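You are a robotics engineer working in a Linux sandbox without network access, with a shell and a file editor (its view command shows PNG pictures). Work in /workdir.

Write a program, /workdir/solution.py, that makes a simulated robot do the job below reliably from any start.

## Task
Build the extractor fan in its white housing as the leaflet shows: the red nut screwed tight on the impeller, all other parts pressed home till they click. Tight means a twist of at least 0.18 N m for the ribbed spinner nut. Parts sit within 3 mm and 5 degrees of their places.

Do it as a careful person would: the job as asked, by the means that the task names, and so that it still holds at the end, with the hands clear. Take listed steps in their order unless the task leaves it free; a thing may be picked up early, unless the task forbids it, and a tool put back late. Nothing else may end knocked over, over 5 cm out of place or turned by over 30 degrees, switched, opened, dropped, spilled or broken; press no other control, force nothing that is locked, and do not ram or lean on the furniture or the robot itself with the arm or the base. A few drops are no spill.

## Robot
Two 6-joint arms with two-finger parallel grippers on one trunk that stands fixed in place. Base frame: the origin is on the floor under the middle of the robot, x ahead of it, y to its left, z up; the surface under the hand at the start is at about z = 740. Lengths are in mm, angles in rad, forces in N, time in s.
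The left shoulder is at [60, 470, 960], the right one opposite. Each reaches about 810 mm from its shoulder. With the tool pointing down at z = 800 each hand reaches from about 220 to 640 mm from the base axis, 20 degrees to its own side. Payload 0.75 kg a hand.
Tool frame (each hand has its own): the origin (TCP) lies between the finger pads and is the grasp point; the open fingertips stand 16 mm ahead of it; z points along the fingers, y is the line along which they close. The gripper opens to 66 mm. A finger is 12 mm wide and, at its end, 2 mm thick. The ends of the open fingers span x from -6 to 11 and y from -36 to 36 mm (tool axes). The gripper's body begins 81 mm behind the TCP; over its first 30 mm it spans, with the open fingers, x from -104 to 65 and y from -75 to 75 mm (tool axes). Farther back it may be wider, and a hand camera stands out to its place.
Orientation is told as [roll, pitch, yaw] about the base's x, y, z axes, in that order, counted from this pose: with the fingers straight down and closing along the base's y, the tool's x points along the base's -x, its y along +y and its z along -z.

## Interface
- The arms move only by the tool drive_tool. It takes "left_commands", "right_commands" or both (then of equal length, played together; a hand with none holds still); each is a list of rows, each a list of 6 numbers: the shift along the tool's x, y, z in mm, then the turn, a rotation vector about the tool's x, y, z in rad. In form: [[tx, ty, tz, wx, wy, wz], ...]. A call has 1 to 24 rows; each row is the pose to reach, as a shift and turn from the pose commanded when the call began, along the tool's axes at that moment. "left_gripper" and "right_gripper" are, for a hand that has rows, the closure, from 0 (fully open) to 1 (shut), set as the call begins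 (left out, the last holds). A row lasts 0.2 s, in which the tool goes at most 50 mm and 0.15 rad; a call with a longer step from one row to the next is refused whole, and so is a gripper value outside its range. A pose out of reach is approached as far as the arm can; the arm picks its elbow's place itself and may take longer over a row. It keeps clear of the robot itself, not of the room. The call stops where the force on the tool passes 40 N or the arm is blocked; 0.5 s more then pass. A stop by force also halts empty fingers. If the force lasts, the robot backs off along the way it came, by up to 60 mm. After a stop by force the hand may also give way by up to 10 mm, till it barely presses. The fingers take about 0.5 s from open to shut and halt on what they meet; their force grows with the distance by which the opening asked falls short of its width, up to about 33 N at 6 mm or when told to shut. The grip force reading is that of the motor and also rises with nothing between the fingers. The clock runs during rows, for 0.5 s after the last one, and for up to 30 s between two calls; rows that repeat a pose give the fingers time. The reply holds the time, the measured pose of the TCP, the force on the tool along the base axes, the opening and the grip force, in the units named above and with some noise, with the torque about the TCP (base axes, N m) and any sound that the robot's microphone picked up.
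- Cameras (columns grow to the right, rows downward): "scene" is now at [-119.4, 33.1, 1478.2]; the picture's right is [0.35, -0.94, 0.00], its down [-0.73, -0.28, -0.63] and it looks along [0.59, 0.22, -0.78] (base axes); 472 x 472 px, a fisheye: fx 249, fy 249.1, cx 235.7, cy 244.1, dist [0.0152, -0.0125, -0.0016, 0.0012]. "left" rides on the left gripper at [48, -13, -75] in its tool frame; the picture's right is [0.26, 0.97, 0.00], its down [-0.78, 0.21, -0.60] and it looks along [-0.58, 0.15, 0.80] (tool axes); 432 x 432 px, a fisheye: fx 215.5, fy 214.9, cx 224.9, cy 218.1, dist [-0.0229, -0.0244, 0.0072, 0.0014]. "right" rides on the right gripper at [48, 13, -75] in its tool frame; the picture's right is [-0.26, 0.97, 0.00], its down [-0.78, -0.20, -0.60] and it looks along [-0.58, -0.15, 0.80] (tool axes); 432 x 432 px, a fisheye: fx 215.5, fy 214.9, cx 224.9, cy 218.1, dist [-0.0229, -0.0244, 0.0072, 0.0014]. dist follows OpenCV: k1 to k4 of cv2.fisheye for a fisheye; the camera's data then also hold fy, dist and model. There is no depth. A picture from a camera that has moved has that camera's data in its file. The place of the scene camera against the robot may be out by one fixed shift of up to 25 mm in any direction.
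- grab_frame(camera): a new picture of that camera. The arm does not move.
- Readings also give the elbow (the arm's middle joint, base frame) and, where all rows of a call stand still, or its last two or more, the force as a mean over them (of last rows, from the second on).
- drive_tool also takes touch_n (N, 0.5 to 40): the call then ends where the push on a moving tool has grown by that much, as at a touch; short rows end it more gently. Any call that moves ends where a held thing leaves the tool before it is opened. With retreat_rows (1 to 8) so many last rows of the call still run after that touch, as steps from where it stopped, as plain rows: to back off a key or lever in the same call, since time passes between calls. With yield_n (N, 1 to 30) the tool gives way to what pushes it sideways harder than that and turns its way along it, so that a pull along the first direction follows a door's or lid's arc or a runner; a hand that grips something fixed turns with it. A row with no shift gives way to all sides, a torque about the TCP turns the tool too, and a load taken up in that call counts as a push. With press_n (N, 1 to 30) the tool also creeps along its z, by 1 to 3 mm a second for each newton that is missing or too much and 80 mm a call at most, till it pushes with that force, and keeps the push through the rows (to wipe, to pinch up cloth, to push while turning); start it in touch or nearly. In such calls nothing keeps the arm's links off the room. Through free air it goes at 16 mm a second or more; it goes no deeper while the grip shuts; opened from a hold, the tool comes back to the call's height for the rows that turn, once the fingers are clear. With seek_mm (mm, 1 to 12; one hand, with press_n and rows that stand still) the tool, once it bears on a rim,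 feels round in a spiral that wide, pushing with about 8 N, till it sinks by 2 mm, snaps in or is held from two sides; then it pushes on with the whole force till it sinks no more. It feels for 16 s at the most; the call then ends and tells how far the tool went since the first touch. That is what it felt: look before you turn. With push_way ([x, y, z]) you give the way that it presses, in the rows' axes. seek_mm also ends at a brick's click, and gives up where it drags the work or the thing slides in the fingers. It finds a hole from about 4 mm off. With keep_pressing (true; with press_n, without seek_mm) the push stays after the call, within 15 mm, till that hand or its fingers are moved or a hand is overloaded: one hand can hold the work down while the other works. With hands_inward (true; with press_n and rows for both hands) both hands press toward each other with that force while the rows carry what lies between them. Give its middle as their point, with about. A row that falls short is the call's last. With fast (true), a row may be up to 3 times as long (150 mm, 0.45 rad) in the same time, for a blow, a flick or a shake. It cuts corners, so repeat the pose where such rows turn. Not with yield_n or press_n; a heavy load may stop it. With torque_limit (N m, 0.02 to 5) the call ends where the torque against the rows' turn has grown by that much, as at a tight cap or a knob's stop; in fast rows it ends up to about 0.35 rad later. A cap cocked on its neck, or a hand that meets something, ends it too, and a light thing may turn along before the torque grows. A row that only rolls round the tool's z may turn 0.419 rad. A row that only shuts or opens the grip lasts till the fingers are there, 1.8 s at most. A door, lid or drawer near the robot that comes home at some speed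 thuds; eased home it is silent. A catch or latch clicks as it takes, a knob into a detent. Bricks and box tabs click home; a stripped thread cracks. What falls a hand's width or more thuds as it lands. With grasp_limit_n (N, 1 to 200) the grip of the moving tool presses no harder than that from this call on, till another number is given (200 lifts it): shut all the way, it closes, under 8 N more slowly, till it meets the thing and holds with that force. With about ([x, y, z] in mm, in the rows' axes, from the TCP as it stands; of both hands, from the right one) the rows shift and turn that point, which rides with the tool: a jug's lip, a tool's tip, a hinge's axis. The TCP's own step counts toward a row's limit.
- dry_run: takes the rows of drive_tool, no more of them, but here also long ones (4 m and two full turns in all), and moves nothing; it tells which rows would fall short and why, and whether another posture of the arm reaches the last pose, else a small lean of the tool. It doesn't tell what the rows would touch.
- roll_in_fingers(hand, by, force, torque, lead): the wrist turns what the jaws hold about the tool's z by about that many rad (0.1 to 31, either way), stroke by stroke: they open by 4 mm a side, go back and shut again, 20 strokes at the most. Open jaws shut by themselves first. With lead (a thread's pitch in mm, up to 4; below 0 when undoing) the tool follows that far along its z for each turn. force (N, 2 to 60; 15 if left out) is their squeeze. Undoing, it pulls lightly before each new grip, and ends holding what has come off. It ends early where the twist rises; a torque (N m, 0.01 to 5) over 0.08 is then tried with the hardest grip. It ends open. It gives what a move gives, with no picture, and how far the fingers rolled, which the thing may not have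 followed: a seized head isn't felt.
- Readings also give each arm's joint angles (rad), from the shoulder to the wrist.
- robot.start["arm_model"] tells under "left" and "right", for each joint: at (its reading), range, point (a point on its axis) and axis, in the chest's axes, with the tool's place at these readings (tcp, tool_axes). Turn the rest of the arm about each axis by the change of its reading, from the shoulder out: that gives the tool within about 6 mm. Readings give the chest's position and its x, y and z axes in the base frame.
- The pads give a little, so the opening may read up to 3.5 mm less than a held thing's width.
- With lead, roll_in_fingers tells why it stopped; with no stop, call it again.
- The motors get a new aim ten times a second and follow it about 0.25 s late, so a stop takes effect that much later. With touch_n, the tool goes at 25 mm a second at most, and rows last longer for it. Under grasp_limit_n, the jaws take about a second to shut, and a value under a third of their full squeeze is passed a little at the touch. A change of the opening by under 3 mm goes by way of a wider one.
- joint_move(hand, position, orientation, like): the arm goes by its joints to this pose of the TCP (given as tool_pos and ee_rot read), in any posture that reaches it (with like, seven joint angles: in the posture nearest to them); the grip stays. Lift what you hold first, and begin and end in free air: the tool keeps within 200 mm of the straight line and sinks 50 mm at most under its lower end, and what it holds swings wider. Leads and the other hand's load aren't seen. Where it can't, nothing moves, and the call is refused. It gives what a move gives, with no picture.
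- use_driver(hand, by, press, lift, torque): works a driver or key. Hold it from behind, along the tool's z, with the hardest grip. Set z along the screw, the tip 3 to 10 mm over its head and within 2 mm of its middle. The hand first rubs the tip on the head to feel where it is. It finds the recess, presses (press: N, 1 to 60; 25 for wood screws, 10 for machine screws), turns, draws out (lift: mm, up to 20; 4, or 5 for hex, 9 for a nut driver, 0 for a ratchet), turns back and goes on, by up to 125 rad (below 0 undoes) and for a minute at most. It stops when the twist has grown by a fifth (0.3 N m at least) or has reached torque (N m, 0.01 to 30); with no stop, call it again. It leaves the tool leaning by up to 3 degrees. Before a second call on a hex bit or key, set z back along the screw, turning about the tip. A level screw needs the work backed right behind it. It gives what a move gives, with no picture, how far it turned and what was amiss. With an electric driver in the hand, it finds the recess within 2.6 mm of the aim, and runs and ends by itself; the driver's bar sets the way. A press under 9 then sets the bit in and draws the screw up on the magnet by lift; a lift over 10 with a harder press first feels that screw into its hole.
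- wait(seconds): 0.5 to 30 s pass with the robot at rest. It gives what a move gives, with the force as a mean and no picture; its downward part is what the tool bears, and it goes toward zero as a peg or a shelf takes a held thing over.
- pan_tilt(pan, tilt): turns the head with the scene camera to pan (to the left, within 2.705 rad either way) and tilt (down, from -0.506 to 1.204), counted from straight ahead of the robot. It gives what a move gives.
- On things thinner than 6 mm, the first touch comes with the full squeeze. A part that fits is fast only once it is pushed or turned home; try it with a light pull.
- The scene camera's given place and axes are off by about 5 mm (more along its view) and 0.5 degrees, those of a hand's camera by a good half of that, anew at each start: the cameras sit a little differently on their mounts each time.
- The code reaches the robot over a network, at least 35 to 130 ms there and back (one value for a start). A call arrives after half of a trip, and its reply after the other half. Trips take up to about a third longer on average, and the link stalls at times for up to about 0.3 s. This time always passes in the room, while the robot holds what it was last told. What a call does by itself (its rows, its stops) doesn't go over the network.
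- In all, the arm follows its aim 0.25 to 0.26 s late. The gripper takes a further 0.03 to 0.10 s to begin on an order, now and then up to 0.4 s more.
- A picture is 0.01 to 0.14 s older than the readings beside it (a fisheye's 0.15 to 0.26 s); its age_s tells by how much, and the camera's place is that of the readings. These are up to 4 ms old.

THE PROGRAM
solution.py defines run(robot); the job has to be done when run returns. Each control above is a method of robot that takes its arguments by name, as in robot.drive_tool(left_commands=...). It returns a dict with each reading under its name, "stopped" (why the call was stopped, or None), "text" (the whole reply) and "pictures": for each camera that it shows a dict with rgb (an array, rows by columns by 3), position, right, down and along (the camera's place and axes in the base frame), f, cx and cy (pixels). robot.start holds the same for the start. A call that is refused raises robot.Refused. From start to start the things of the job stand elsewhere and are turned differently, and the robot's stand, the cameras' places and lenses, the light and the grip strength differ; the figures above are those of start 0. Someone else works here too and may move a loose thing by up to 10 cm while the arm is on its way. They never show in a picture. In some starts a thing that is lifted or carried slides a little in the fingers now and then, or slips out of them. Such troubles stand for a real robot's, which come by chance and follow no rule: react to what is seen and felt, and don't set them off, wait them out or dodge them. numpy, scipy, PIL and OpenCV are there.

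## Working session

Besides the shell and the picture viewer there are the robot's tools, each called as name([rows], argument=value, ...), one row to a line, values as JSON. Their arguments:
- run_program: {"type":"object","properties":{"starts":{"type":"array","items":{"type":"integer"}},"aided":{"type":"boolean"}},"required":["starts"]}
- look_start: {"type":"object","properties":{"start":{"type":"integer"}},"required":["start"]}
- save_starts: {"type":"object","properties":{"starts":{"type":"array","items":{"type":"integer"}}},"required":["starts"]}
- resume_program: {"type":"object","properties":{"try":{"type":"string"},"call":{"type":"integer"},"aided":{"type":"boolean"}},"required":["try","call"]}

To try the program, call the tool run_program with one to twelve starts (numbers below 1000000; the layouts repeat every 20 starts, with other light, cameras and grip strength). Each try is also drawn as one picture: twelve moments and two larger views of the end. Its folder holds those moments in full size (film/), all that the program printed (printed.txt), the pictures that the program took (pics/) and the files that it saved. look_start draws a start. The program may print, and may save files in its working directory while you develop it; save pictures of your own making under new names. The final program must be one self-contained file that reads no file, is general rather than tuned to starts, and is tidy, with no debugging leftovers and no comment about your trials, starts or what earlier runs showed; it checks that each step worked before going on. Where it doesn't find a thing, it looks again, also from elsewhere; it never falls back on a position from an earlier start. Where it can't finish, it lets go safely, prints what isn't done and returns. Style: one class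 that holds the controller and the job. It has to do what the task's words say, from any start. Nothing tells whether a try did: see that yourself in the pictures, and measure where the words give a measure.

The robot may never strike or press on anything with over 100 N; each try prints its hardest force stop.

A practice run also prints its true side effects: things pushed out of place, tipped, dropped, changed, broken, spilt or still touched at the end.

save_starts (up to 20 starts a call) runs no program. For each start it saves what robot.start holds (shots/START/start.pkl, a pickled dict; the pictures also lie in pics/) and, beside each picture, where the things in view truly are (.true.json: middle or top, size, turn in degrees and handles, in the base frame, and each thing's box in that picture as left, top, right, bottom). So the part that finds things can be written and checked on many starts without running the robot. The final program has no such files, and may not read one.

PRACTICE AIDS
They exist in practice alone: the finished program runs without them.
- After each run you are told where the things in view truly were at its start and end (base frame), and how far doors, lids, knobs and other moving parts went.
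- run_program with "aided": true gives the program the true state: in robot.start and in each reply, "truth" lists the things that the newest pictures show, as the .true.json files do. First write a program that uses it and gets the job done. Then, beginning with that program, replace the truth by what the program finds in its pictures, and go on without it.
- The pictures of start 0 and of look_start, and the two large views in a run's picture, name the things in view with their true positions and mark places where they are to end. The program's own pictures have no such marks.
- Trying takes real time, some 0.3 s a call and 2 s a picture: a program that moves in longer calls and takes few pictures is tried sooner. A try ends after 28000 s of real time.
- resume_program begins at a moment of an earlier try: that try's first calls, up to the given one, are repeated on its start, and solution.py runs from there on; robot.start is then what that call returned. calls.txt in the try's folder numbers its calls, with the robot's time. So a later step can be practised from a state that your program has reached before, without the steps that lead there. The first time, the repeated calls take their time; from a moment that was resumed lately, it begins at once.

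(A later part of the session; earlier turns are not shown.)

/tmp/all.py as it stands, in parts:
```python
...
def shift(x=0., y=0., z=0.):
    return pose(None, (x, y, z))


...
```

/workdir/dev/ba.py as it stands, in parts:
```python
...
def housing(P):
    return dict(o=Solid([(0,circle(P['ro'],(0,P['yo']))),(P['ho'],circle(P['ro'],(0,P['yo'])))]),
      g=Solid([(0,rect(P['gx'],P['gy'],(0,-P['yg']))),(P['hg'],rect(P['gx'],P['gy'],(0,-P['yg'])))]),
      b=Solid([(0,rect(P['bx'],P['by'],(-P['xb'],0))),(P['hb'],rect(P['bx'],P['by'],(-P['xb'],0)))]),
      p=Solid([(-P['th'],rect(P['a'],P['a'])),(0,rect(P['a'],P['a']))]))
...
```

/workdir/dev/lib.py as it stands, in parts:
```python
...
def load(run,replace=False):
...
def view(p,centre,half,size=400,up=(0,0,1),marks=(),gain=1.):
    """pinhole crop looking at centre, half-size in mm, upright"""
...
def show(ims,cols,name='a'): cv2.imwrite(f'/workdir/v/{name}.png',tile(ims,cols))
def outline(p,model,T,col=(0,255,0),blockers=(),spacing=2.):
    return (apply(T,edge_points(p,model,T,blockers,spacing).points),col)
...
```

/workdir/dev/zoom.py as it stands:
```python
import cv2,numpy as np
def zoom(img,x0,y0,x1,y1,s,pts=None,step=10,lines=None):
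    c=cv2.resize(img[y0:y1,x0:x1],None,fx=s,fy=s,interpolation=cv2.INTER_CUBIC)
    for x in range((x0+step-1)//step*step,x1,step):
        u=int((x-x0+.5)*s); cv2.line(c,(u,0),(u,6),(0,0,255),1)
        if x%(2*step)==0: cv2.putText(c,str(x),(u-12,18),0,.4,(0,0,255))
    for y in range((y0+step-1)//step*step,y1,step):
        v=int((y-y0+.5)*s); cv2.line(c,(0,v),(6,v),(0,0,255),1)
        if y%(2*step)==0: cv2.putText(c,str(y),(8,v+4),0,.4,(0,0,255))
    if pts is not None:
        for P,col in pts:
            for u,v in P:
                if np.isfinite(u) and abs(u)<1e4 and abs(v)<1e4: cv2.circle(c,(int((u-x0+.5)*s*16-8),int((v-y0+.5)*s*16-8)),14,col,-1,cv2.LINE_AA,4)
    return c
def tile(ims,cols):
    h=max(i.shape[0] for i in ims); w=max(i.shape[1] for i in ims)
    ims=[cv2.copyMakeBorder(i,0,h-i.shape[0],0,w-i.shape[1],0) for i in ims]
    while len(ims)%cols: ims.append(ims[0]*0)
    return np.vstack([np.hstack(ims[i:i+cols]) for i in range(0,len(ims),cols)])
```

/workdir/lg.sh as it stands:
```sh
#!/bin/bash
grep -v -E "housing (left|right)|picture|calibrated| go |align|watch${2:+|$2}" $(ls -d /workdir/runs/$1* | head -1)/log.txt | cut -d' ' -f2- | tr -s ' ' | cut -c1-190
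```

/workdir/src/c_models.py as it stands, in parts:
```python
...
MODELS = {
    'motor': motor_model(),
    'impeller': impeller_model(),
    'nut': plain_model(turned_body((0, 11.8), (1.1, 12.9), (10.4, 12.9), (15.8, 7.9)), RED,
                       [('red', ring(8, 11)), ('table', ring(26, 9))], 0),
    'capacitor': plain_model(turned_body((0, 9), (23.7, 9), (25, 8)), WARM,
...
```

View /workdir/runs/048_start6/film.png

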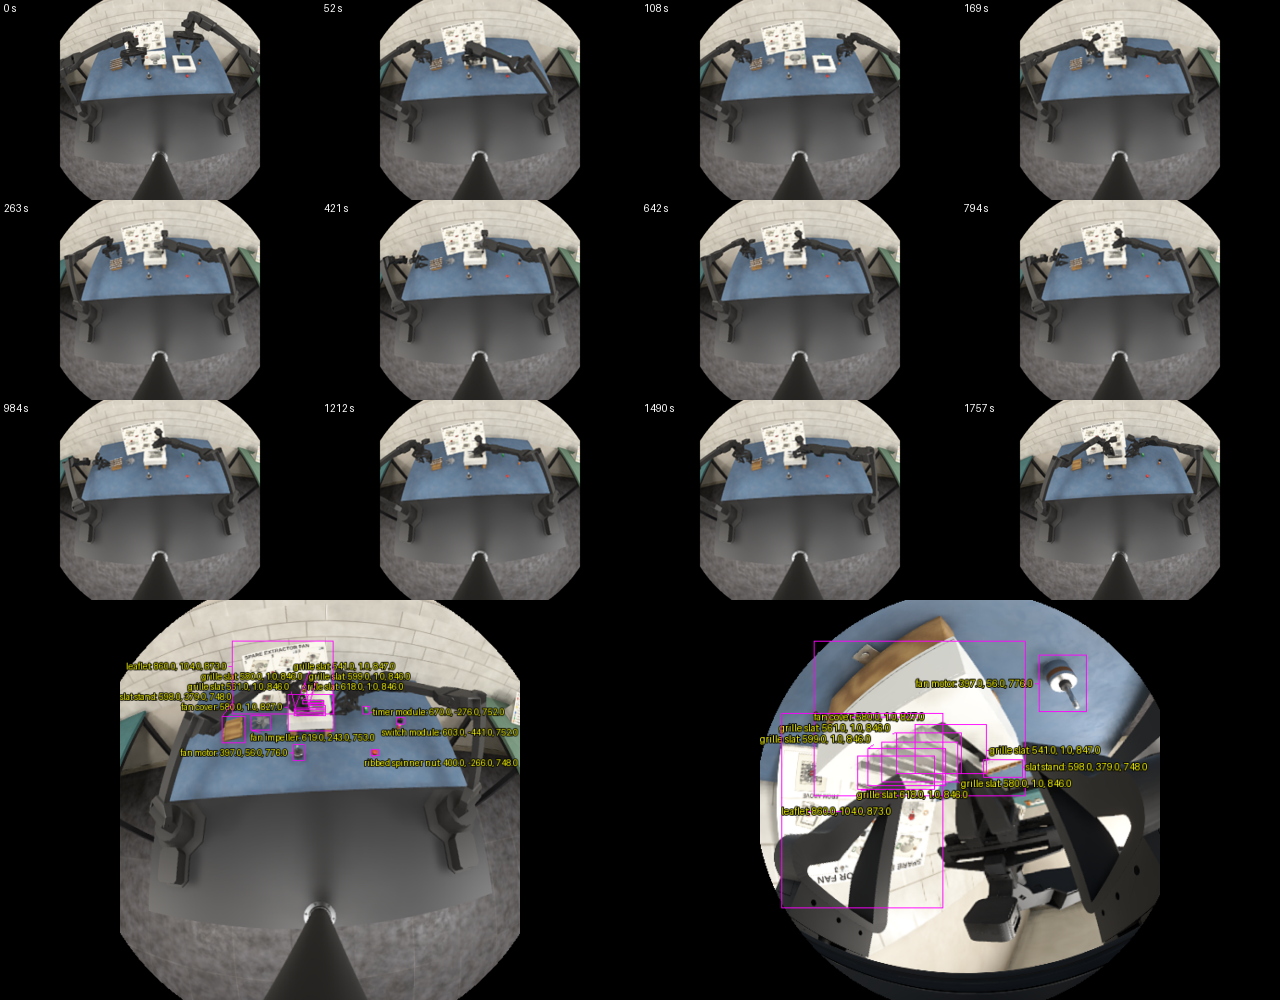

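```bash
cd /workdir && ./lg.sh 048_start2 "near|spot" | sed -n '/RESULT cover/,/RESULT second/p' | cut -c1-160
```

```text
c125 RESULT cover 1
c126 checkpoint cover
 truth cover 580 0 827 y-90 t0
c137 settled left 1 [ 0.95 0.59 -0.26 0.3 -0.21 0.05]
c139 gripped first slat 4.00 T[530.6 353.5 778.2 -66. 114.2 31.9]
c148 settled left 1 [ 1.74 1.69 0.36 -0.19 -0.86 0.56]
 truth slat 578 370 760 y-121 t0; slat 602 355 760 y-121 t0; slat 613 -4 869 y90 t11; slat 626 341 760 y-121 t0; slat 650 327 760 y-121 t0; slat stand 602 355 7
c153 measure first slat 0.67 113 [-0.11 -0.7 -1.54 2.88 0.02 -0.1 ] T[ 36. -2.2 53.2 3.1 -11.1 -0.3] [75, 12, 41, 56, 77, 62, 17, 26]
c162 settled left 8 [ 1.86 0.1 3.69 -0.09 -0.64 -0.11]
c163 lower 0.00 [ 2.32 -0.54 8.37 0.18 0.09 0.2 ] 4.00
c164 lower 0 [ 1.16 -0.14 5.55 -0.01 0.29 0.19] 4.00
c164 sweep 0 [1.26 1.39 5.66]
c165 lower 2.50 [ 2.74 0.84 4.09 -0.31 -0.04 0.29] 4.00
c166 lower 2.50 [ 2.71 0.83 3.69 -0.32 -0.04 0.24] 4.00
 truth slat 617 0 849 y90 t11
c168 measure first slat 0.41 30 [-0.03 0.54 -2.55 2.33 -0.01 -0.01] T[ 40.4 1.4 30.7 2. -12. 0.4] [12]
 c169 !! heard: pop
c175 settled left 1 [ 0.93 -0.87 -1.14 0.07 0.16 0.76]
 truth cover 580 0 828 y-90 t0; slat 614 0 874 y89 t12
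c180 measure first slat 0.66 111 [-0.33 0.3 -1.31 0.94 0.02 -0.05] T[ 36.9 1.6 56.3 0.7 -12.2 -0.8] [73, 27, 46, 51, 57, 62, 13, 37]
c189 settled left 7 [-0.15 0.21 -1.49 -0.13 0.1 0.05]
 c190 !! heard: snap
c190 lower 0.00 [ 5.49 1.69 11.55 0.1 0.2 0.18] 4.00
c194 settled left 3 [-0.59 -0.04 -0.2 0.12 0.04 -0.01]
c195 lower 0.00 [ 1.17 -1.24 11.84 0. -0. 0.01] 4.00
c196 lower 0 [ 1.77 -0.27 9.86 -0.06 -0.36 -0.14] 4.00
c197 lower 0 [ 1.8 -0.04 6.44 -0. -0.01 0.02] 4.00
c197 sweep 0 [1.7 1.5 6.67]
c198 lower 2.50 [ 2.88 0.99 4.26 -0.17 -0.43 0.09] 4.00
c199 lower 2.50 [ 2.99 0.89 3.51 -0.37 -0.26 0.29] 4.00
 truth slat 617 0 851 y90 t12
c201 measure first slat 0.68 48 [ 0.03 -0.66 0.11 0.02 -0.01 0.01] T[ 39.2 1.1 33.2 -0.4 -12.3 0.3] [32]
c204 checkpoint firstin
 truth slat 618 0 847 y90 t0
c208 measure first slat 0.57 124 [ 0.22 -0.1 1.81 0.27 0.01 0.03] T[38.2 -0.1 30.8 0.3 0. 0. ] [70]
c220 settled right 8 [-0.39 0.08 3.46 0.19 -0.17 0.13]
 c221 !! heard: snap
c221 lower 0.00 [ 1.71 0.56 0.57 0.44 -0.16 -0.18] 0.00
c223 RESULT first slat 2
c224 checkpoint first
 truth slat 618 0 846 y90 t0
c235 settled left 2 [ 0.06 -0.03 0.56 0.2 -0.2 0.06]
c237 gripped second slat 4.00 T[568.1 365.6 776.5 -62.9 109.2 34.8]
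c248 settled left 2 [-1.14 -0.62 -1.57 0.13 0.71 -0.15]
 truth slat 596 0 869 y90 t10; slat 601 356 760 y-121 t0; slat 625 342 760 y-121 t0; slat 649 327 760 y-121 t0; slat stand 601 356 748 y-121 t0
c253 measure second slat 0.70 161 [-0.15 -1.45 0.01 0.41 0.07 -0.23] T[ 19.1 0.1 52.9 0.5 -10.5 -0.2] [112, 46, 46, 21, 92, 39, 45, 42]
c262 settled left 8 [ 0.27 -0.22 1.35 -0.39 -0.33 -0. ]
c263 lower 0.00 [ 1.31 -0.18 9.35 -0.47 0.2 0.1 ] 4.00
c264 lower 0 [ 2.27 -1.34 9.25 -0.45 -0.32 -0.12] 4.00
c265 lower 2.50 [ 1.43 -0.15 8.62 0.06 -0.04 0.03] 4.00
c265 sweep 0 [1.22 1.36 8.73]
c266 sweep -3 [ 1.32 -0.98 7.83]
c267 lower 2.50 [ 2.58 -0.54 7.19 -0.1 -0.99 0.21] 4.00
c268 lower 4 [ 2.63 -0.53 6.45 -0.17 -0.24 -0.14] 4.00
 truth slat 598 0 852 y90 t11
c270 measure second slat 0.39 28 [-0.04 1.11 -0.62 -4.19 -0. -0.01] T[ 20.5 0.6 35.2 -4.4 -10.2 -0.5] [11]
 c271 !! heard: pop
c277 settled left 1 [ 0.35 -0.84 -0.12 0.41 0.67 -0.01]
 truth slat 594 3 866 y90 t11
c282 measure second slat 0.63 161 [-0.55 1.02 -2.32 4.43 0.1 -0.1 ] T[ 16.6 2.8 47.5 4.4 -10.2 0.2] [43, 13, 101, 17, 88, 28, 45, 48]
 c286 !! heard: snap
c291 settled left 8 [-0.96 -1.22 -0.09 -0.3 -0.06 -0.08]
c292 lower 0.00 [ 0.52 0.86 8.3 -0.12 0.02 0.03] 4.00
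c293 lower 0 [ 0.97 0.12 7.86 -0.26 -0.19 -0.25] 4.00
 truth slat 598 2 856 y90 t10
c295 measure second slat 0.58 32 [-0.05 2.03 1.35 1.31 -0.01 -0.03] T[ 20.6 2.8 38.2 1.1 -10.2 -0. ] [18]
c298 checkpoint secondin
 truth slat 600 1 852 y90 t6
c302 measure second slat 0.39 76 [ 0.58 0.95 1.38 -0.05 0.01 0.07] T[19.6 1. 30.4 -0.1 0. 0.1] [29]
c308 settled right 2 [ 0.06 0.03 -1.5 -0.27 0.02 0.03]
c309 lower 0.00 [ 0.77 0.34 6.39 0.18 -0.2 -0.02] 0.00
c310 lower 2.50 [ 0.82 0.3 6.04 0.26 -0.55 0.07] 0.00
c311 lower 5.00 [-0.23 0.06 6.04 0.12 0.09 -0.17] 0.00
c312 lower 7.50 [-0.65 -0.12 6. 0. 0.38 -0.2 ] 0.00
c313 lower 10.00 [-2.3 -1.18 5.76 -0.32 0.44 -0.09] 0.00
c314 lower 12.50 [-1.88 -3.71 3.7 -0.58 1. -0.21] 0.00
c315 lower 12.50 [-1.19 -6.11 0.2 -1.05 1.25 -0.43] 0.00
 c316 !! heard: snap
c316 lower 10.00 [-0.06 -5.59 0.08 -0.71 1.02 -0.36] 0.00
c318 RESULT second slat 3
```

```bash
cd /workdir && cat dev/lib.py; grep -n "picture" runs/048_start6/log.txt | sed -n '28,40p'
```

```text
import sys,glob,pickle,os
sys.path.insert(0,'/workdir/dev')
open('/tmp/all.py','w').write(''.join(open(f).read() for f in sorted(glob.glob('/workdir/src/[a-y]_*.py'))));exec(compile(open('/tmp/all.py').read(),'/tmp/all.py','exec'))
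from zoom import tile
np.set_printoptions(precision=2,suppress=True,linewidth=200,legacy='1.25')
def load(run,replace=False):
    d=pickle.load(open(sorted(glob.glob(f'/workdir/runs/{run}*'))[0]+'/dump.pkl','rb'))
    P=[Record(**p) for p in d['pics']]
    for p in P: p.rgb=p.rgb.astype(np.float32)
    b=FanBuilder.__new__(FanBuilder); b.__dict__.update(d['state']); d['b']=b
    if replace:
        for p in P:
            if hasattr(p,'hand'): p.tool=forward(p.hand,b.true_angles(p.hand,p.q)); p.pose=p.tool@b.arms[p.hand].mount
    return P,d
def view(p,centre,half,size=400,up=(0,0,1),marks=(),gain=1.):
    """pinhole crop looking at centre, half-size in mm, upright"""
    eye=p.pose[:3,3]; z=unit(np.asarray(centre,float)-eye); x=unit(np.cross(z,up)); y=np.cross(z,x); dist=norm(np.asarray(centre)-eye)
    u=(np.arange(size)+.5-size/2)/(size/2)*half
    X=np.asarray(centre)+u[None,:,None]*x+u[:,None,None]*y
    uv=project(p,X).astype(np.float32)
    im=cv2.remap(p.rgb,uv[...,0],uv[...,1],cv2.INTER_CUBIC)
    im=np.clip(255*(np.clip(im,0,255)/255)**(1/gain),0,255).astype(np.uint8)[...,::-1].copy()
    for pts,col in marks:
        d=np.asarray(pts)-eye
        if not len(d): continue
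        d=d/(d@z)[:,None]*dist
        for a,b in zip(d@x,d@y):
            if abs(a)<half and abs(b)<half: cv2.circle(im,(int((a/half+1)*size/2*16-8),int((b/half+1)*size/2*16-8)),12,col,-1,cv2.LINE_AA,4)
    cv2.putText(im,'%s%d d%d'%(getattr(p,'hand','s')[0],getattr(p,'index',0),dist),(2,12),0,.45,(0,255,255))
    return im
def show(ims,cols,name='a'): cv2.imwrite(f'/workdir/v/{name}.png',tile(ims,cols))
def outline(p,model,T,col=(0,255,0),blockers=(),spacing=2.):
    return (apply(T,edge_points(p,model,T,blockers,spacing).points),col)
def crop_ray(p,centre,half,u,v,size=400):
    eye=p.pose[:3,3]; z=unit(np.asarray(centre,float)-eye); x=unit(np.cross(z,(0,0,1))); y=np.cross(z,x)
    return eye,unit(np.asarray(centre)+((u%size)/size*2-1)*half*x+((v%size)/size*2-1)*half*y-eye)
def tri(rs):
    A=sum(np.eye(3)-np.outer(d,d) for e,d in rs); b=sum((np.eye(3)-np.outer(d,d))@e for e,d in rs); X=np.linalg.solve(A,b)
    return X,np.array([norm(np.cross(X-e,d)) for e,d in rs])
def on_axis(ray,xy,r=0.):
    """height where the ray meets the near side of a vertical cylinder (r=0: the axis)"""
    e,d=ray; t=(np.asarray(xy)-e[:2])@d[:2]/(d[:2]@d[:2])-r/norm(d[:2]); return (e+t*d)[2]
def on_z(ray,z):
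    e,d=ray; return e+d*(z-e[2])/d[2]
def fit_dims(make,x0,pics,T,spread,free=None,reaches=(3,2,1.5,1.5),cam=.003,blockers=(),hold=2.):
    """fits model dimensions (dict) with the pose and small camera turns"""
    x=dict(x0); free=list(x) if free is None else free; pics=[Record(**vars(p)) for p in pics]; told=[p.pose.copy() for p in pics]; T0=T.copy()
    for reach in reaches:
        m=make(x); E=[match_edges(p,edge_points(p,m,T,blockers,2.),reach) for p in pics]
        rows=[];res=[];W=[]; n=len(free)+6+3*len(pics)
        for i,(p,e) in enumerate(zip(pics,E)):
            err=edge_error(p,e,T); J=np.zeros((len(err),n))
            for k,key in enumerate(free):
                e2=edge_points(p,make({**x,key:x[key]+.15}),T,blockers,.25); e1=edge_points(p,m,T,blockers,.25)
                from scipy.spatial import cKDTree
                f=lambda ee:(lambda j:((ee.pixels[j]-e.pixels)*e.normal).sum(1))(cKDTree(np.c_[ee.points,ee.normal*3,ee.colour*3]).query(np.c_[e.points,e.normal*3,e.colour*3])[1])
                J[:,k]=np.clip((f(e2)-f(e1))/.15,-4,4)
            for k in range(6): J[:,len(free)+k]=(err-edge_error(p,e,T@from_twist(np.eye(6)[k]*1e-4)))/1e-4
            for k in range(3):
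                q=Record(**vars(p)); q.pose=p.pose@from_twist(np.eye(6)[3+k]*1e-4); J[:,len(free)+6+3*i+k]=(err-edge_error(q,e,T))/1e-4
            rows.append(J);res.append(err);W.append(e.weight/(1+(err/(reach/3))**2))
        J=np.vstack(rows);r=np.concatenate(res);W=np.concatenate(W)
        sp=np.r_[[hold]*len(free),np.maximum(spread,1e-6),[cam]*3*len(pics)]
        cur=np.r_[[x[k]-x0[k] for k in free],to_twist(inverse(T0)@T),np.concatenate([to_twist(inverse(a)@p.pose)[3:] for a,p in zip(told,pics)])]
        Hs=J.T@(J*W[:,None])+np.diag(sp**-2.); dx=np.linalg.solve(Hs,J.T@(W*r)-cur/sp**2)
        for k,key in enumerate(free): x[key]+=dx[k]
        T=T@from_twist(dx[len(free):len(free)+6])
        for i,p in enumerate(pics): p.pose=p.pose@from_twist(np.r_[0,0,0,dx[len(free)+6+3*i:][:3]])
    sd=np.sqrt(np.diag(np.linalg.inv(Hs)))
    print(' '.join('%s=%.2f(%.2f)'%(k,x[k],s) for k,s in zip(free,sd)),'| at',T[:3,3],'yaw %.1f'%np.degrees(yaw_of(T)),'rms %.2f'%np.sqrt((W*r*r).sum()/W.sum()))
    return x,T,pics
def ortho(p,T,x0,x1,y0,y1,s,z=0.,gain=1.,grid=10):
    xs=np.arange(x1,x0,-1/s); ys=np.arange(y1,y0,-1/s); Y,X=np.meshgrid(ys,xs)
    uv=project(p,apply(T,np.stack([X,Y,np.full_like(X,z)],-1))).astype(np.float32)
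    im=cv2.remap(p.rgb,uv[...,0],uv[...,1],cv2.INTER_CUBIC); im=(255*(np.clip(im,0,255)/255)**(1/gain)).astype(np.uint8)[...,::-1].copy()
    if grid:
        for x in range(int(np.ceil(x0/grid))*grid,int(x1)+1,grid):
            for y in range(int(np.ceil(y0/grid))*grid,int(y1)+1,grid): cv2.circle(im,(int(round((y1-y)*s)),int(round((x1-x)*s))),2 if x==0 or y==0 else 1,(0,0,255),-1)
    return im
import json
def truth(start):
    T={}
    for f in glob.glob(f'/workdir/shots/{start%20}/pics/*.true.json'):
        for t in json.load(open(f))['things']: T[(t['name'],tuple(t['centre']))]=t
    out={}
    for key,nm in (('motor','motor'),('impeller','impeller'),('nut','nut'),('capac','capacitor'),('timer','timer'),('switch','switch'),('cover','cover'),('grille','slat')):
        L=sorted([t for (n,c),t in T.items() if key in n],key=lambda t:t['centre'][0])
        for i,t in enumerate(L): out[nm+(str(i) if nm=='slat' else '')]=pose(rot_z(np.radians(t['yaw']+90)),[*t['centre'][:2],t['foot_top_z'][0]])
    return out
89:135.4 c92 picture 27 right
91:137.8 c95 picture 28 right
100:157.8 c110 picture 29 left
101:159.0 c112 picture 30 right
116:177.7 c128 picture 31 left
118:180.4 c131 picture 32 left
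121:187.7 c135 picture 33 left
123:191.1 c138 picture 34 left
126:200.2 c142 picture 35 left
128:202.9 c145 picture 36 left
130:205.4 c148 picture 37 left
133:212.8 c152 picture 38 left
135:216.2 c155 picture 39 left
```

```bash
cd /workdir && for s in 2 4 6 7; do echo == $s; ./lg.sh 048_start$s "near|spot|settled|lower|sweep" | sed -n '/RESULT cover/,$p' | grep -v -E "checkpoint|Setback" | sed -E 's/; slat (stand )?[0-9]+ [234][0-9][0-9] 7[0-9][0-9] y-?[0-9]+ t0//g; s/truth slat (stand )?[0-9]+ [234][0-9][0-9] 7[0-9][0-9] y-?[0-9]+ t0/truth/; s/\] T\[/ T[/; s/\] \[[0-9, ]{12,}\]?$/] */' | cut -c1-130 | grep -E -B1 -A2 "\] \[[0-9]+\]$" | grep -v -E "^--|gripped" | head -70; done
```

```text
== 2
 truth slat 617 0 849 y90 t11
c168 measure first slat 0.41 30 [-0.03 0.54 -2.55 2.33 -0.01 -0.01 T[ 40.4 1.4 30.7 2. -12. 0.4] [12]
 c169 !! heard: pop
 truth cover 580 0 828 y-90 t0; slat 614 0 874 y89 t12
 truth slat 617 0 851 y90 t12
c201 measure first slat 0.68 48 [ 0.03 -0.66 0.11 0.02 -0.01 0.01 T[ 39.2 1.1 33.2 -0.4 -12.3 0.3] [32]
 truth slat 618 0 847 y90 t0
c208 measure first slat 0.57 124 [ 0.22 -0.1 1.81 0.27 0.01 0.03 T[38.2 -0.1 30.8 0.3 0. 0. ] [70]
 c221 !! heard: snap
c223 RESULT first slat 2
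 truth slat 598 0 852 y90 t11
c270 measure second slat 0.39 28 [-0.04 1.11 -0.62 -4.19 -0. -0.01 T[ 20.5 0.6 35.2 -4.4 -10.2 -0.5] [11]
 c271 !! heard: pop
 truth slat 594 3 866 y90 t11
 truth slat 598 2 856 y90 t10
c295 measure second slat 0.58 32 [-0.05 2.03 1.35 1.31 -0.01 -0.03 T[ 20.6 2.8 38.2 1.1 -10.2 -0. ] [18]
 truth slat 600 1 852 y90 t6
c302 measure second slat 0.39 76 [ 0.58 0.95 1.38 -0.05 0.01 0.07 T[19.6 1. 30.4 -0.1 0. 0.1] [29]
 c316 !! heard: snap
c318 RESULT second slat 3
 truth slat 579 0 848 y90 t1
c367 measure third slat 0.86 66 [-0. -0.35 -0.83 0.27 0. 0.  T[-0.4 0.5 31.8 0.2 -0.1 -0. ] [56]
 truth slat 580 0 847 y90 t0
c374 measure third slat 0.77 174 [-0.8 -0.03 2.76 -0.11 0.03 0.16 T[-0.8 -0. 31.8 -0.1 0. 0.2] [133]
 c381 !! heard: snap
c383 RESULT third slat 4
 truth slat 560 0 847 y90 t1
c423 measure fourth slat 0.63 41 [ 0.01 -0.18 0.82 0.51 -0. 0.  T[-18.9 0.8 30.7 0.7 -0.1 -0.1] [25]
 c424 !! heard: pop
 truth cover 581 0 827 y-90 t0; slat 561 0 847 y90 t0; slat 581 0 846 y90 t0; slat 600 0 846 y90 t0; slat 619 0 846 y90 t0
c430 measure fourth slat 0.71 152 [-0.92 0.92 3.18 -0.08 0.02 -0.01 T[-19.9 0.9 32.2 -0.1 0. -0. ] [107]
 c438 !! heard: snap
 c446 !! heard: snap
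 truth slat 543 -1 847 y90 t1
c492 measure fifth slat 0.53 46 [-0.02 0.33 -2.89 -0.46 -0.01 -0.  T[-37.9 0.9 29. -0.1 -0. 0. ] [24]
 truth slat 542 0 847 y90 t0
c499 measure fifth slat 0.53 128 [-0.74 -0.34 0.73 -0.59 0.04 0.11 T[-38.7 -0.3 29.7 -0.6 0. 0.1] [68]
 c507 !! heard: snap
c509 RESULT fifth slat 6
== 4
 truth slat 617 0 849 y90 t8
c165 measure first slat 0.74 73 [-0.01 -0.52 0.81 -0.98 0.01 -0.  T[39.4 -0.5 33.1 -0.9 -8. 0.2] [53]
 truth slat 618 0 847 y90 t0
c172 measure first slat 0.60 136 [ 0.88 -0.37 1.74 0.15 0.02 -0.  T[38.9 -0.4 30.7 0.2 0. -0. ] [82]
 c182 !! heard: snap
c184 RESULT first slat 2
 truth slat 598 0 847 y90 t2
c232 measure second slat 0.76 73 [-0.01 -0.82 -0.14 1.07 0.01 -0.  T[19.1 -1.6 31. 1. -1.7 0.3] [55]
 c233 !! heard: pop
 truth slat 599 0 847 y90 t0
c239 measure second slat 0.68 163 [ 0. -0.01 2.33 -0.08 0.04 -0.01 T[19. -0. 31.3 -0.1 0. -0. ] [111]
 c247 !! heard: snap
 c255 !! heard: snap
 truth slat 579 0 847 y90 t1
c300 measure third slat 0.84 56 [-0. 0.09 0.38 1.14 0. -0.  T[-0.4 0.8 31.8 1. 0.1 0.2] [46]
 c301 !! heard: pop
 truth cover 580 -1 827 y-90 t0; slat 581 0 847 y90 t0; slat 599 -1 846 y90 t0; slat 618 -1 846 y90 t0
c307 measure third slat 0.76 165 [-0.08 -0.27 3.35 -0.28 0.02 0.14 T[-0.1 -0.3 32.4 -0.3 0. 0.1] [124]
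 c317 !! heard: snap
 c328 !! heard: snap
 truth slat 560 1 847 y90 t1
c374 measure fourth slat 0.74 54 [ 0.02 -1.14 0.89 -0.47 0. 0.01 T[-19.5 -0.1 32.3 -0.3 -0.3 -0. ] [39]
 truth slat 561 0 847 y90 t0
c381 measure fourth slat 0.76 170 [-0.32 0.57 3.68 -0. 0.05 -0.14 T[-19.3 0.6 32.7 -0. 0. -0.1] [129]
 c388 !! heard: snap
c390 RESULT fourth slat 5
 truth slat 542 2 852 y90 t6
c426 measure fifth slat 0.53 57 [ 0.02 -0.58 -2.08 -2.38 0. -0.01 T[-37.1 0.4 34.8 -2.5 -0.1 0.3] [30]
c433 measure fifth slat 0.69 168 [-0.06 2.02 5.76 2.44 0.06 -0.29 T[-38.1 2. 34.8 2.5 0.1 -0.3] [116]
 c487 !! heard: pop
 c507 !! stopped in row 2 (right hand): the force on the tool passed its limit at 40 N (the readings are from after the stop); the
== 6
 truth slat 617 1 851 y-90 t11
c415 measure first slat 0.61 60 [-0.01 -0.53 0.67 -2.12 0.01 0.  T[39.7 -0.3 33.9 -2.5 -9.8 0.1] [36]
 truth slat 618 0 847 y-90 t0
c422 measure first slat 0.55 118 [ 0.7 -0.31 1.16 0.31 0.01 -0.11 T[38.7 -0.3 30.2 0.3 0. -0.1] [64]
 c429 !! heard: snap
c431 RESULT first slat 2
 truth slat 598 1 847 y-90 t2
c783 measure second slat 0.69 68 [-0. -0.42 2.29 -2.18 0.01 -0.  T[18.6 -0.3 31.5 -1.7 -0.5 -0.2] [46]
 truth slat 599 0 847 y-90 t0
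c790 measure second slat 0.52 115 [-0.01 0.27 2.07 -0.34 0.01 -0.08 T[19. 0.3 31.1 -0.3 0. -0.1] [60]
 c801 !! heard: snap
 c803 !! heard: pop
 truth slat 579 1 847 y-90 t1
c1035 measure third slat 0.71 66 [-0. -0.74 0.81 -0.9 0. -0.  T[ 0.2 -1.4 31.3 -1.2 0.1 -0.2] [46]
 c1036 !! heard: pop
 truth cover 581 0 827 y-90 t0; slat 580 0 847 y-90 t0; slat 600 0 846 y-90 t0; slat 619 0 846 y-90 t0
c1042 measure third slat 0.47 121 [ 0.08 0.25 3.03 -0.23 0. -0.15 T[ 0.1 0.3 32. -0.2 0. -0.2] [56]
 c1051 !! heard: snap
 c1059 !! heard: snap
 truth slat 562 0 847 y-90 t1
c1117 measure fourth slat 0.50 28 [-0.04 0.63 -2.83 -0. -0.01 -0.01 T[-18.6 1.6 29.6 -0.1 -0.2 0.1] [14]
 c1118 !! heard: pop
 truth slat 562 0 847 y-90 t0; slat 581 0 846 y-90 t0
c1124 measure fourth slat 0.58 133 [ 0.27 1.68 2.85 0.45 0.05 -0.13 T[-18.7 1.7 31.8 0.5 0.1 -0.1] [76]
 c1133 !! heard: snap
 c1142 !! heard: snap
 truth slat 542 0 848 y-90 t2
c1180 measure fifth slat 0.32 23 [-0.01 0.21 -1.2 2.82 -0.01 -0.01 T[-38. 1.1 30.4 3. 0.1 0.2] [7]
 truth slat 541 -1 870 y-90 t2
 truth slat 541 -1 871 y-90 t2
 truth slat 542 -4 852 y-90 t6
c1207 measure fifth slat 0.82 65 [ 0.03 -0.5 -0.32 -5.41 0.01 0.01 T[-38.5 -4.1 35.5 -5.9 -0. -0.2] [53]
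 truth slat 542 -1 872 y-90 t6
c1220 measure fifth slat 0.68 135 [ 0.03 -1.12 1.03 -5.9 0.01 -0.18 T[-38.8 -1.3 55.9 -5.7 0.2 -0.1] *
 truth slat 542 0 846 y-90 t0
c1230 measure fifth slat 0.34 25 [-0. 0.04 -0.57 0.94 -0. -0.  T[-38.8 1.5 29.7 1.1 0.2 0.2] [8]
 c1231 !! heard: pop
 truth slat 540 1 866 y-90 t2
 truth slat 542 -2 852 y-90 t6
c1257 measure fifth slat 0.68 54 [ 0.04 -0.84 0.28 -5.31 0.01 0.02 T[-38.4 -1.3 35.8 -5.5 0. 0.2] [36]
 truth slat 541 -1 869 y-90 t5
c1270 measure fifth slat 0.62 121 [-0.17 -2.14 0.55 -6.9 -0.17 -0.27 T[-40. -1.6 53. -6.7 0.2 -0. ] *
== 7
 truth slat 617 0 849 y-90 t5
c168 measure first slat 0.51 50 [-0. 0.95 -1.29 3.21 -0.01 -0.01 T[38.5 0. 31.5 3.1 -4.1 -0.1] [25]
 truth slat 618 0 847 y-90 t0
c175 measure first slat 0.47 108 [ 0.41 -0.21 0.47 1.57 0.02 -0.01 T[38.4 -0.2 29.5 1.6 0. -0. ] [51]
 c182 !! heard: snap
c184 RESULT first slat 2
 truth slat 598 1 847 y-90 t1
c230 measure second slat 0.70 66 [ 0. -0.38 0.83 -0.81 0. 0.  T[18.8 -0.4 31.1 -0.8 0.3 -0.1] [46]
 c231 !! heard: pop
 truth cover 581 0 827 y-90 t0; slat 600 -1 847 y-90 t0; slat 619 0 846 y-90 t0
c237 measure second slat 0.67 167 [ 0.16 -0.08 2.45 -0.3 0.05 -0.2  T[19.2 -0.1 31.4 -0.3 0.1 -0.2] [111]
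 c248 !! heard: snap
 c257 !! heard: snap
 truth slat 579 0 848 y-90 t2
c315 measure third slat 0.80 63 [-0.01 0.51 0.46 1.35 0. -0.01 T[-0.1 0.6 31.9 1.5 -0.1 0.2] [50]
 truth slat 580 0 847 y-90 t0
c322 measure third slat 0.70 168 [-0.03 -0.72 2.76 0.15 0.07 -0.13 T[-0. -0.7 31.8 0.2 0.1 -0.1] [118]
 c331 !! heard: snap
c333 RESULT third slat 4
 truth slat 560 0 849 y-90 t1
c371 measure fourth slat 0.66 47 [ 0.01 -0.48 0.81 0.1 0. 0.01 T[-19.5 0.6 33.6 0.3 -0.2 -0.2] [31]
 truth slat 561 0 847 y-90 t0
c378 measure fourth slat 0.64 144 [-0.04 0.03 2.69 0.06 0.06 0.01 T[-19. 0. 31.7 0.1 0.1 0. ] [92]
 c386 !! heard: snap
c388 RESULT fourth slat 5
 truth slat 542 0 848 y-90 t2
c427 measure fifth slat 0.41 36 [ 0. -0.32 -1.96 -0.65 0.01 -0.  T[-38.2 -0.3 30.1 -0.8 0.2 0. ] [14]
 truth slat 540 0 867 y-90 t1
 truth slat 540 0 868 y-90 t1
 truth slat 541 1 849 y-90 t1
c447 measure fifth slat 0.56 51 [ 0.02 -0.28 1.48 0.1 -0. 0.01 T[-38.4 -0.4 29.7 0.2 0.4 0. ] [28]
 truth slat 542 0 847 y-90 t0
c454 measure fifth slat 0.49 118 [-0.35 -0.07 2.23 -1.21 0.09 -0.07 T[-38.3 -0.1 31.2 -1.2 0.1 -0.1] [57]
 c461 !! heard: snap
c463 RESULT fifth slat 6
```

```bash
cd /workdir && cat > dev/t40.py <<'EOF'
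from lib import *
import re
for run in sys.argv[1:]:
    P,d=load(run); b=d['b']; R=d['replies']
    for i,(k,kw,r) in enumerate(R):
        if k=='drive_tool' and abs(kw.get('left_gripper',0)-(1-14/66))<.012 and r['left_tool_pos'][1]<100:
            p=R[i-1][2] if 'left_force' in R[i-1][2] else R[i-2][2]
            for j in range(i-1,0,-1):
                if R[j][0]=='drive_tool': break
            print(run[-2:],i+1,'pop' if 'pop' in r['text'] else '   ','F',np.array(p['left_force']).round(),'>',np.array(r['left_force']).round(),'move',np.array(r['left_tool_pos'])-p['left_tool_pos'],np.degrees(np.array(r['left_ee_rot'])-p['left_ee_rot']).round(1),np.array(r['left_tool_pos']).round(), 'lean',np.degrees(r['left_ee_rot']).round())
EOF
cd dev && python3 t40.py 048_start2 048_start4 048_start6 048_start7; cd ..; ./lg.sh 048_start4 "near|spot" | sed -n '/RESULT fourth/,$p' | cut -c1-130 | sed -n '8,120p' | grep -v "lower"
```

```text
t2 202     F [ 1. -0.  6.] > [ 3. -1.  5.] move [-1.9  0.7 -8. ] [-1.8  0.2  1.5] [607.  35. 853.] lean [  24.  -51. -110.]
t2 296     F [-17.  10.   6.] > [ 2. -0.  2.] move [-0.2 -0.7 -1.2] [ 0.5  0.2 -0.6] [590.   4. 863.] lean [  27.  -58. -115.]
t2 368     F [-14.   8.   4.] > [-12.   8.   3.] move [-2.3 -0.7 -2.1] [-0.7  0.1  0.2] [573.   3. 857.] lean [  6. -56. -96.]
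t2 424 pop F [-8.  6.  4.] > [-2.  2.  4.] move [-2.1 -1.7 -2.4] [ 0.3  0.1 -0.9] [554.   0. 855.] lean [  6. -49. -97.]
t2 493     F [-19.  15.   2.] > [-5.  4.  2.] move [-0.3 -0.4  0.2] [ 0.  -0.1  0. ] [539.  -2. 862.] lean [  5. -43. -95.]
t4 166     F [12. -4. -3.] > [14. -4. -4.] move [-0.1 -0.1  0.2] [0. 0. 0.] [625.  69. 877.] lean [ 11. -65. -98.]
t4 233 pop F [-14.   4.   6.] > [ 5. -1.  7.] move [-1.5 -0.4 -1.6] [ 0.5  0.1 -1.1] [606.  51. 876.] lean [ -3. -67. -86.]
t4 301 pop F [-12.   5.   6.] > [ 6. -1.  6.] move [-2.4 -0.9 -1.6] [ 0.1  0.  -0.7] [587.  19. 876.] lean [ -9. -66. -81.]
t4 375     F [-9.  5.  4.] > [-9.  5.  3.] move [-1.5  0.3 -3.5] [-0.8  0.1  0.4] [567.  14. 872.] lean [ -7. -55. -83.]
t4 427     F [-13.   8.   7.] > [-4.  2.  2.] move [ -2.    1.  -11.3] [-0.7  1.   0.1] [548.  14. 876.] lean [ -7. -49. -83.]
t6 416     F [-2. -1.  5.] > [ 5. -2.  8.] move [-0.8  0.5 -1.1] [-0.4  0.   0.2] [611.  58. 860.] lean [  19.  -61. -110.]
t6 784     F [-4.  3.  5.] > [-15.   7.   4.] move [ 0.  -0.4 -1.9] [ 0.5 -0.1 -0.3] [596.  57. 859.] lean [  1. -63. -94.]
t6 1036 pop F [-17.   9.   4.] > [ 5. -3.  4.] move [-2.5 -1.9  0.2] [-0.3 -0.2 -0.1] [574.  21. 860.] lean [ -1. -63. -92.]
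t6 1118 pop F [3. 2. 5.] > [-10.   7.   5.] move [-2.8 -2.7 -1.6] [ 0.  -0.1 -0.4] [556.   5. 859.] lean [ -0. -57. -92.]
t7 169     F [ 2. -2.  5.] > [-11.   5.   1.] move [ 0.  -0.1  0.3] [ 0.1 -0.1 -0.1] [619.  63. 869.] lean [ 10. -62. -98.]
t7 231 pop F [-2. -0.  5.] > [-6.  3.  2.] move [-1.6 -1.4  0.8] [-0.5 -0.2  0.1] [600.  43. 866.] lean [  0. -63. -89.]
t7 316     F [-5.  4.  6.] > [-5.  3. -0.] move [-0.8 -0.3  0.2] [-0.4  0.   0.1] [581.  12. 866.] lean [  1. -59. -90.]
t7 372     F [ 21. -14.  -2.] > [-4.  2. -3.] move [-0.5 -0.5  3.6] [ 0.2 -0.1 -0.5] [562.   6. 874.] lean [  2. -46. -91.]
t7 448     F [ 7. -4.  5.] > [-10.   6.  -1.] move [-0.6  0.1 -0.1] [-0.2  0.  -0.1] [543.   8. 870.] lean [  1. -46. -89.]
 truth slat 544 -2 868 y91 t6
c417 measure fifth slat 0.60 135 [ 0.08 -1.31 -6.85 1.16 0. 0.03] T[-36.3 -2.8 53.1 1. -0.4 -0.2] [81, 38, 39, 23, 25, 30, 38, 86]
c419 settled left 1 [-0.24 -0.6 0.58 -0.24 -0.3 0.13]
c422 sweep 0 [1.07 1.73 7.74]
 truth slat 542 2 852 y90 t6
c426 measure fifth slat 0.53 57 [ 0.02 -0.58 -2.08 -2.38 0. -0.01] T[-37.1 0.4 34.8 -2.5 -0.1 0.3] [30]
c429 checkpoint fifthin
c433 measure fifth slat 0.69 168 [-0.06 2.02 5.76 2.44 0.06 -0.29] T[-38.1 2. 34.8 2.5 0.1 -0.3] [116]
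c445 settled right 8 [-1.21 -0.36 -1.96 -0.24 0.13 0.39]
c461 settled right 1 [-0.35 -0.97 -0.31 0.11 -0.12 0.07]
c481 settled right 4 [-0.01 -0.16 -0.46 -0.43 -0.29 0.01]
 c487 !! heard: pop
c498 settled right 2 [ 0.78 -0.29 1.36 0.04 -0.42 -0.07]
 c507 !! stopped in row 2 (right hand): the force on the tool passed its limit at 40 N (the readings are from after the stop); the
c513 settled right 0 [-0.15 0.46 -0.39 0.21 -0.08 -0.09]
c531 settled right 2 [-0.1 -0.21 -1.18 -0.32 0.17 0.17]
 c539 !! stopped in row 2 (right hand): the force on the tool passed its limit at 40 N (the readings are from after the stop); the
c550 settled right 5 [-0.45 0.42 0.19 -0.32 -0.08 -0.47]
 c552 !! heard: snap
c560 settled right 3 [-0.71 0.02 -0.22 0.06 0.21 -0.15]
 c562 !! heard: snap
c564 RESULT fifth slat 6
c565 checkpoint fifth
```

```bash
cd /workdir && grep -n -E "picture|measure fifth|gripped fifth" runs/048_start4/log.txt | sed -n '/gripped fifth/,$p' | cut -c1-120 | head; cat > dev/t41.py <<'EOF'
from lib import *
P,d=load(sys.argv[1]); b=d['b']; ims=[]
for i in map(int,sys.argv[2].split(',')):
    p=P[i]; part,held=p.held['left']; T=p.tools['left']@held if part else b.housing@shift(-38,0,29)
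    ims.append(view(p,T[:3,3]+[0,0,5],90,500,marks=[outline(p,MODELS['first slat'],T,spacing=6)] if len(sys.argv)>3 else ()))
show(ims,3)
EOF
cd dev; python3 - <<'EOF'
import re,subprocess
L=open('/workdir/runs/048_start4/log.txt').read().split('gripped fifth')[1]
ix=re.findall(r'picture (\d+)',L)[:5]; print(ix); subprocess.run(['python3','t41.py','048_start4',','.join(ix),'m'])
EOF
```

```text
331:533.2 c403 gripped fifth slat 3.60 T[639.8 333.9 785.4 -74.9 115.9  31.5]
338:556.6 c415 picture 66 left
340:557.7 c417 picture 67 right
343:557.7 c417 measure fifth slat 0.60 135 [ 0.08 -1.31 -6.85  1.16  0.    0.03] T[-36.3  -2.8  53.1   1.   -0.4  -0.2] 
352:566.8 c426 picture 68 right
354:566.8 c426 measure fifth slat 0.53 57 [ 0.02 -0.58 -2.08 -2.38  0.   -0.01] T[-37.1   0.4  34.8  -2.5  -0.1   0.3] [
356:571.7 c431 picture 69 left
357:572.9 c433 picture 70 right
360:572.9 c433 measure fifth slat 0.69 168 [-0.06  2.02  5.76  2.44  0.06 -0.29] T[-38.1   2.   34.8   2.5   0.1  -0.3] 
['66', '67', '68', '69', '70']
```

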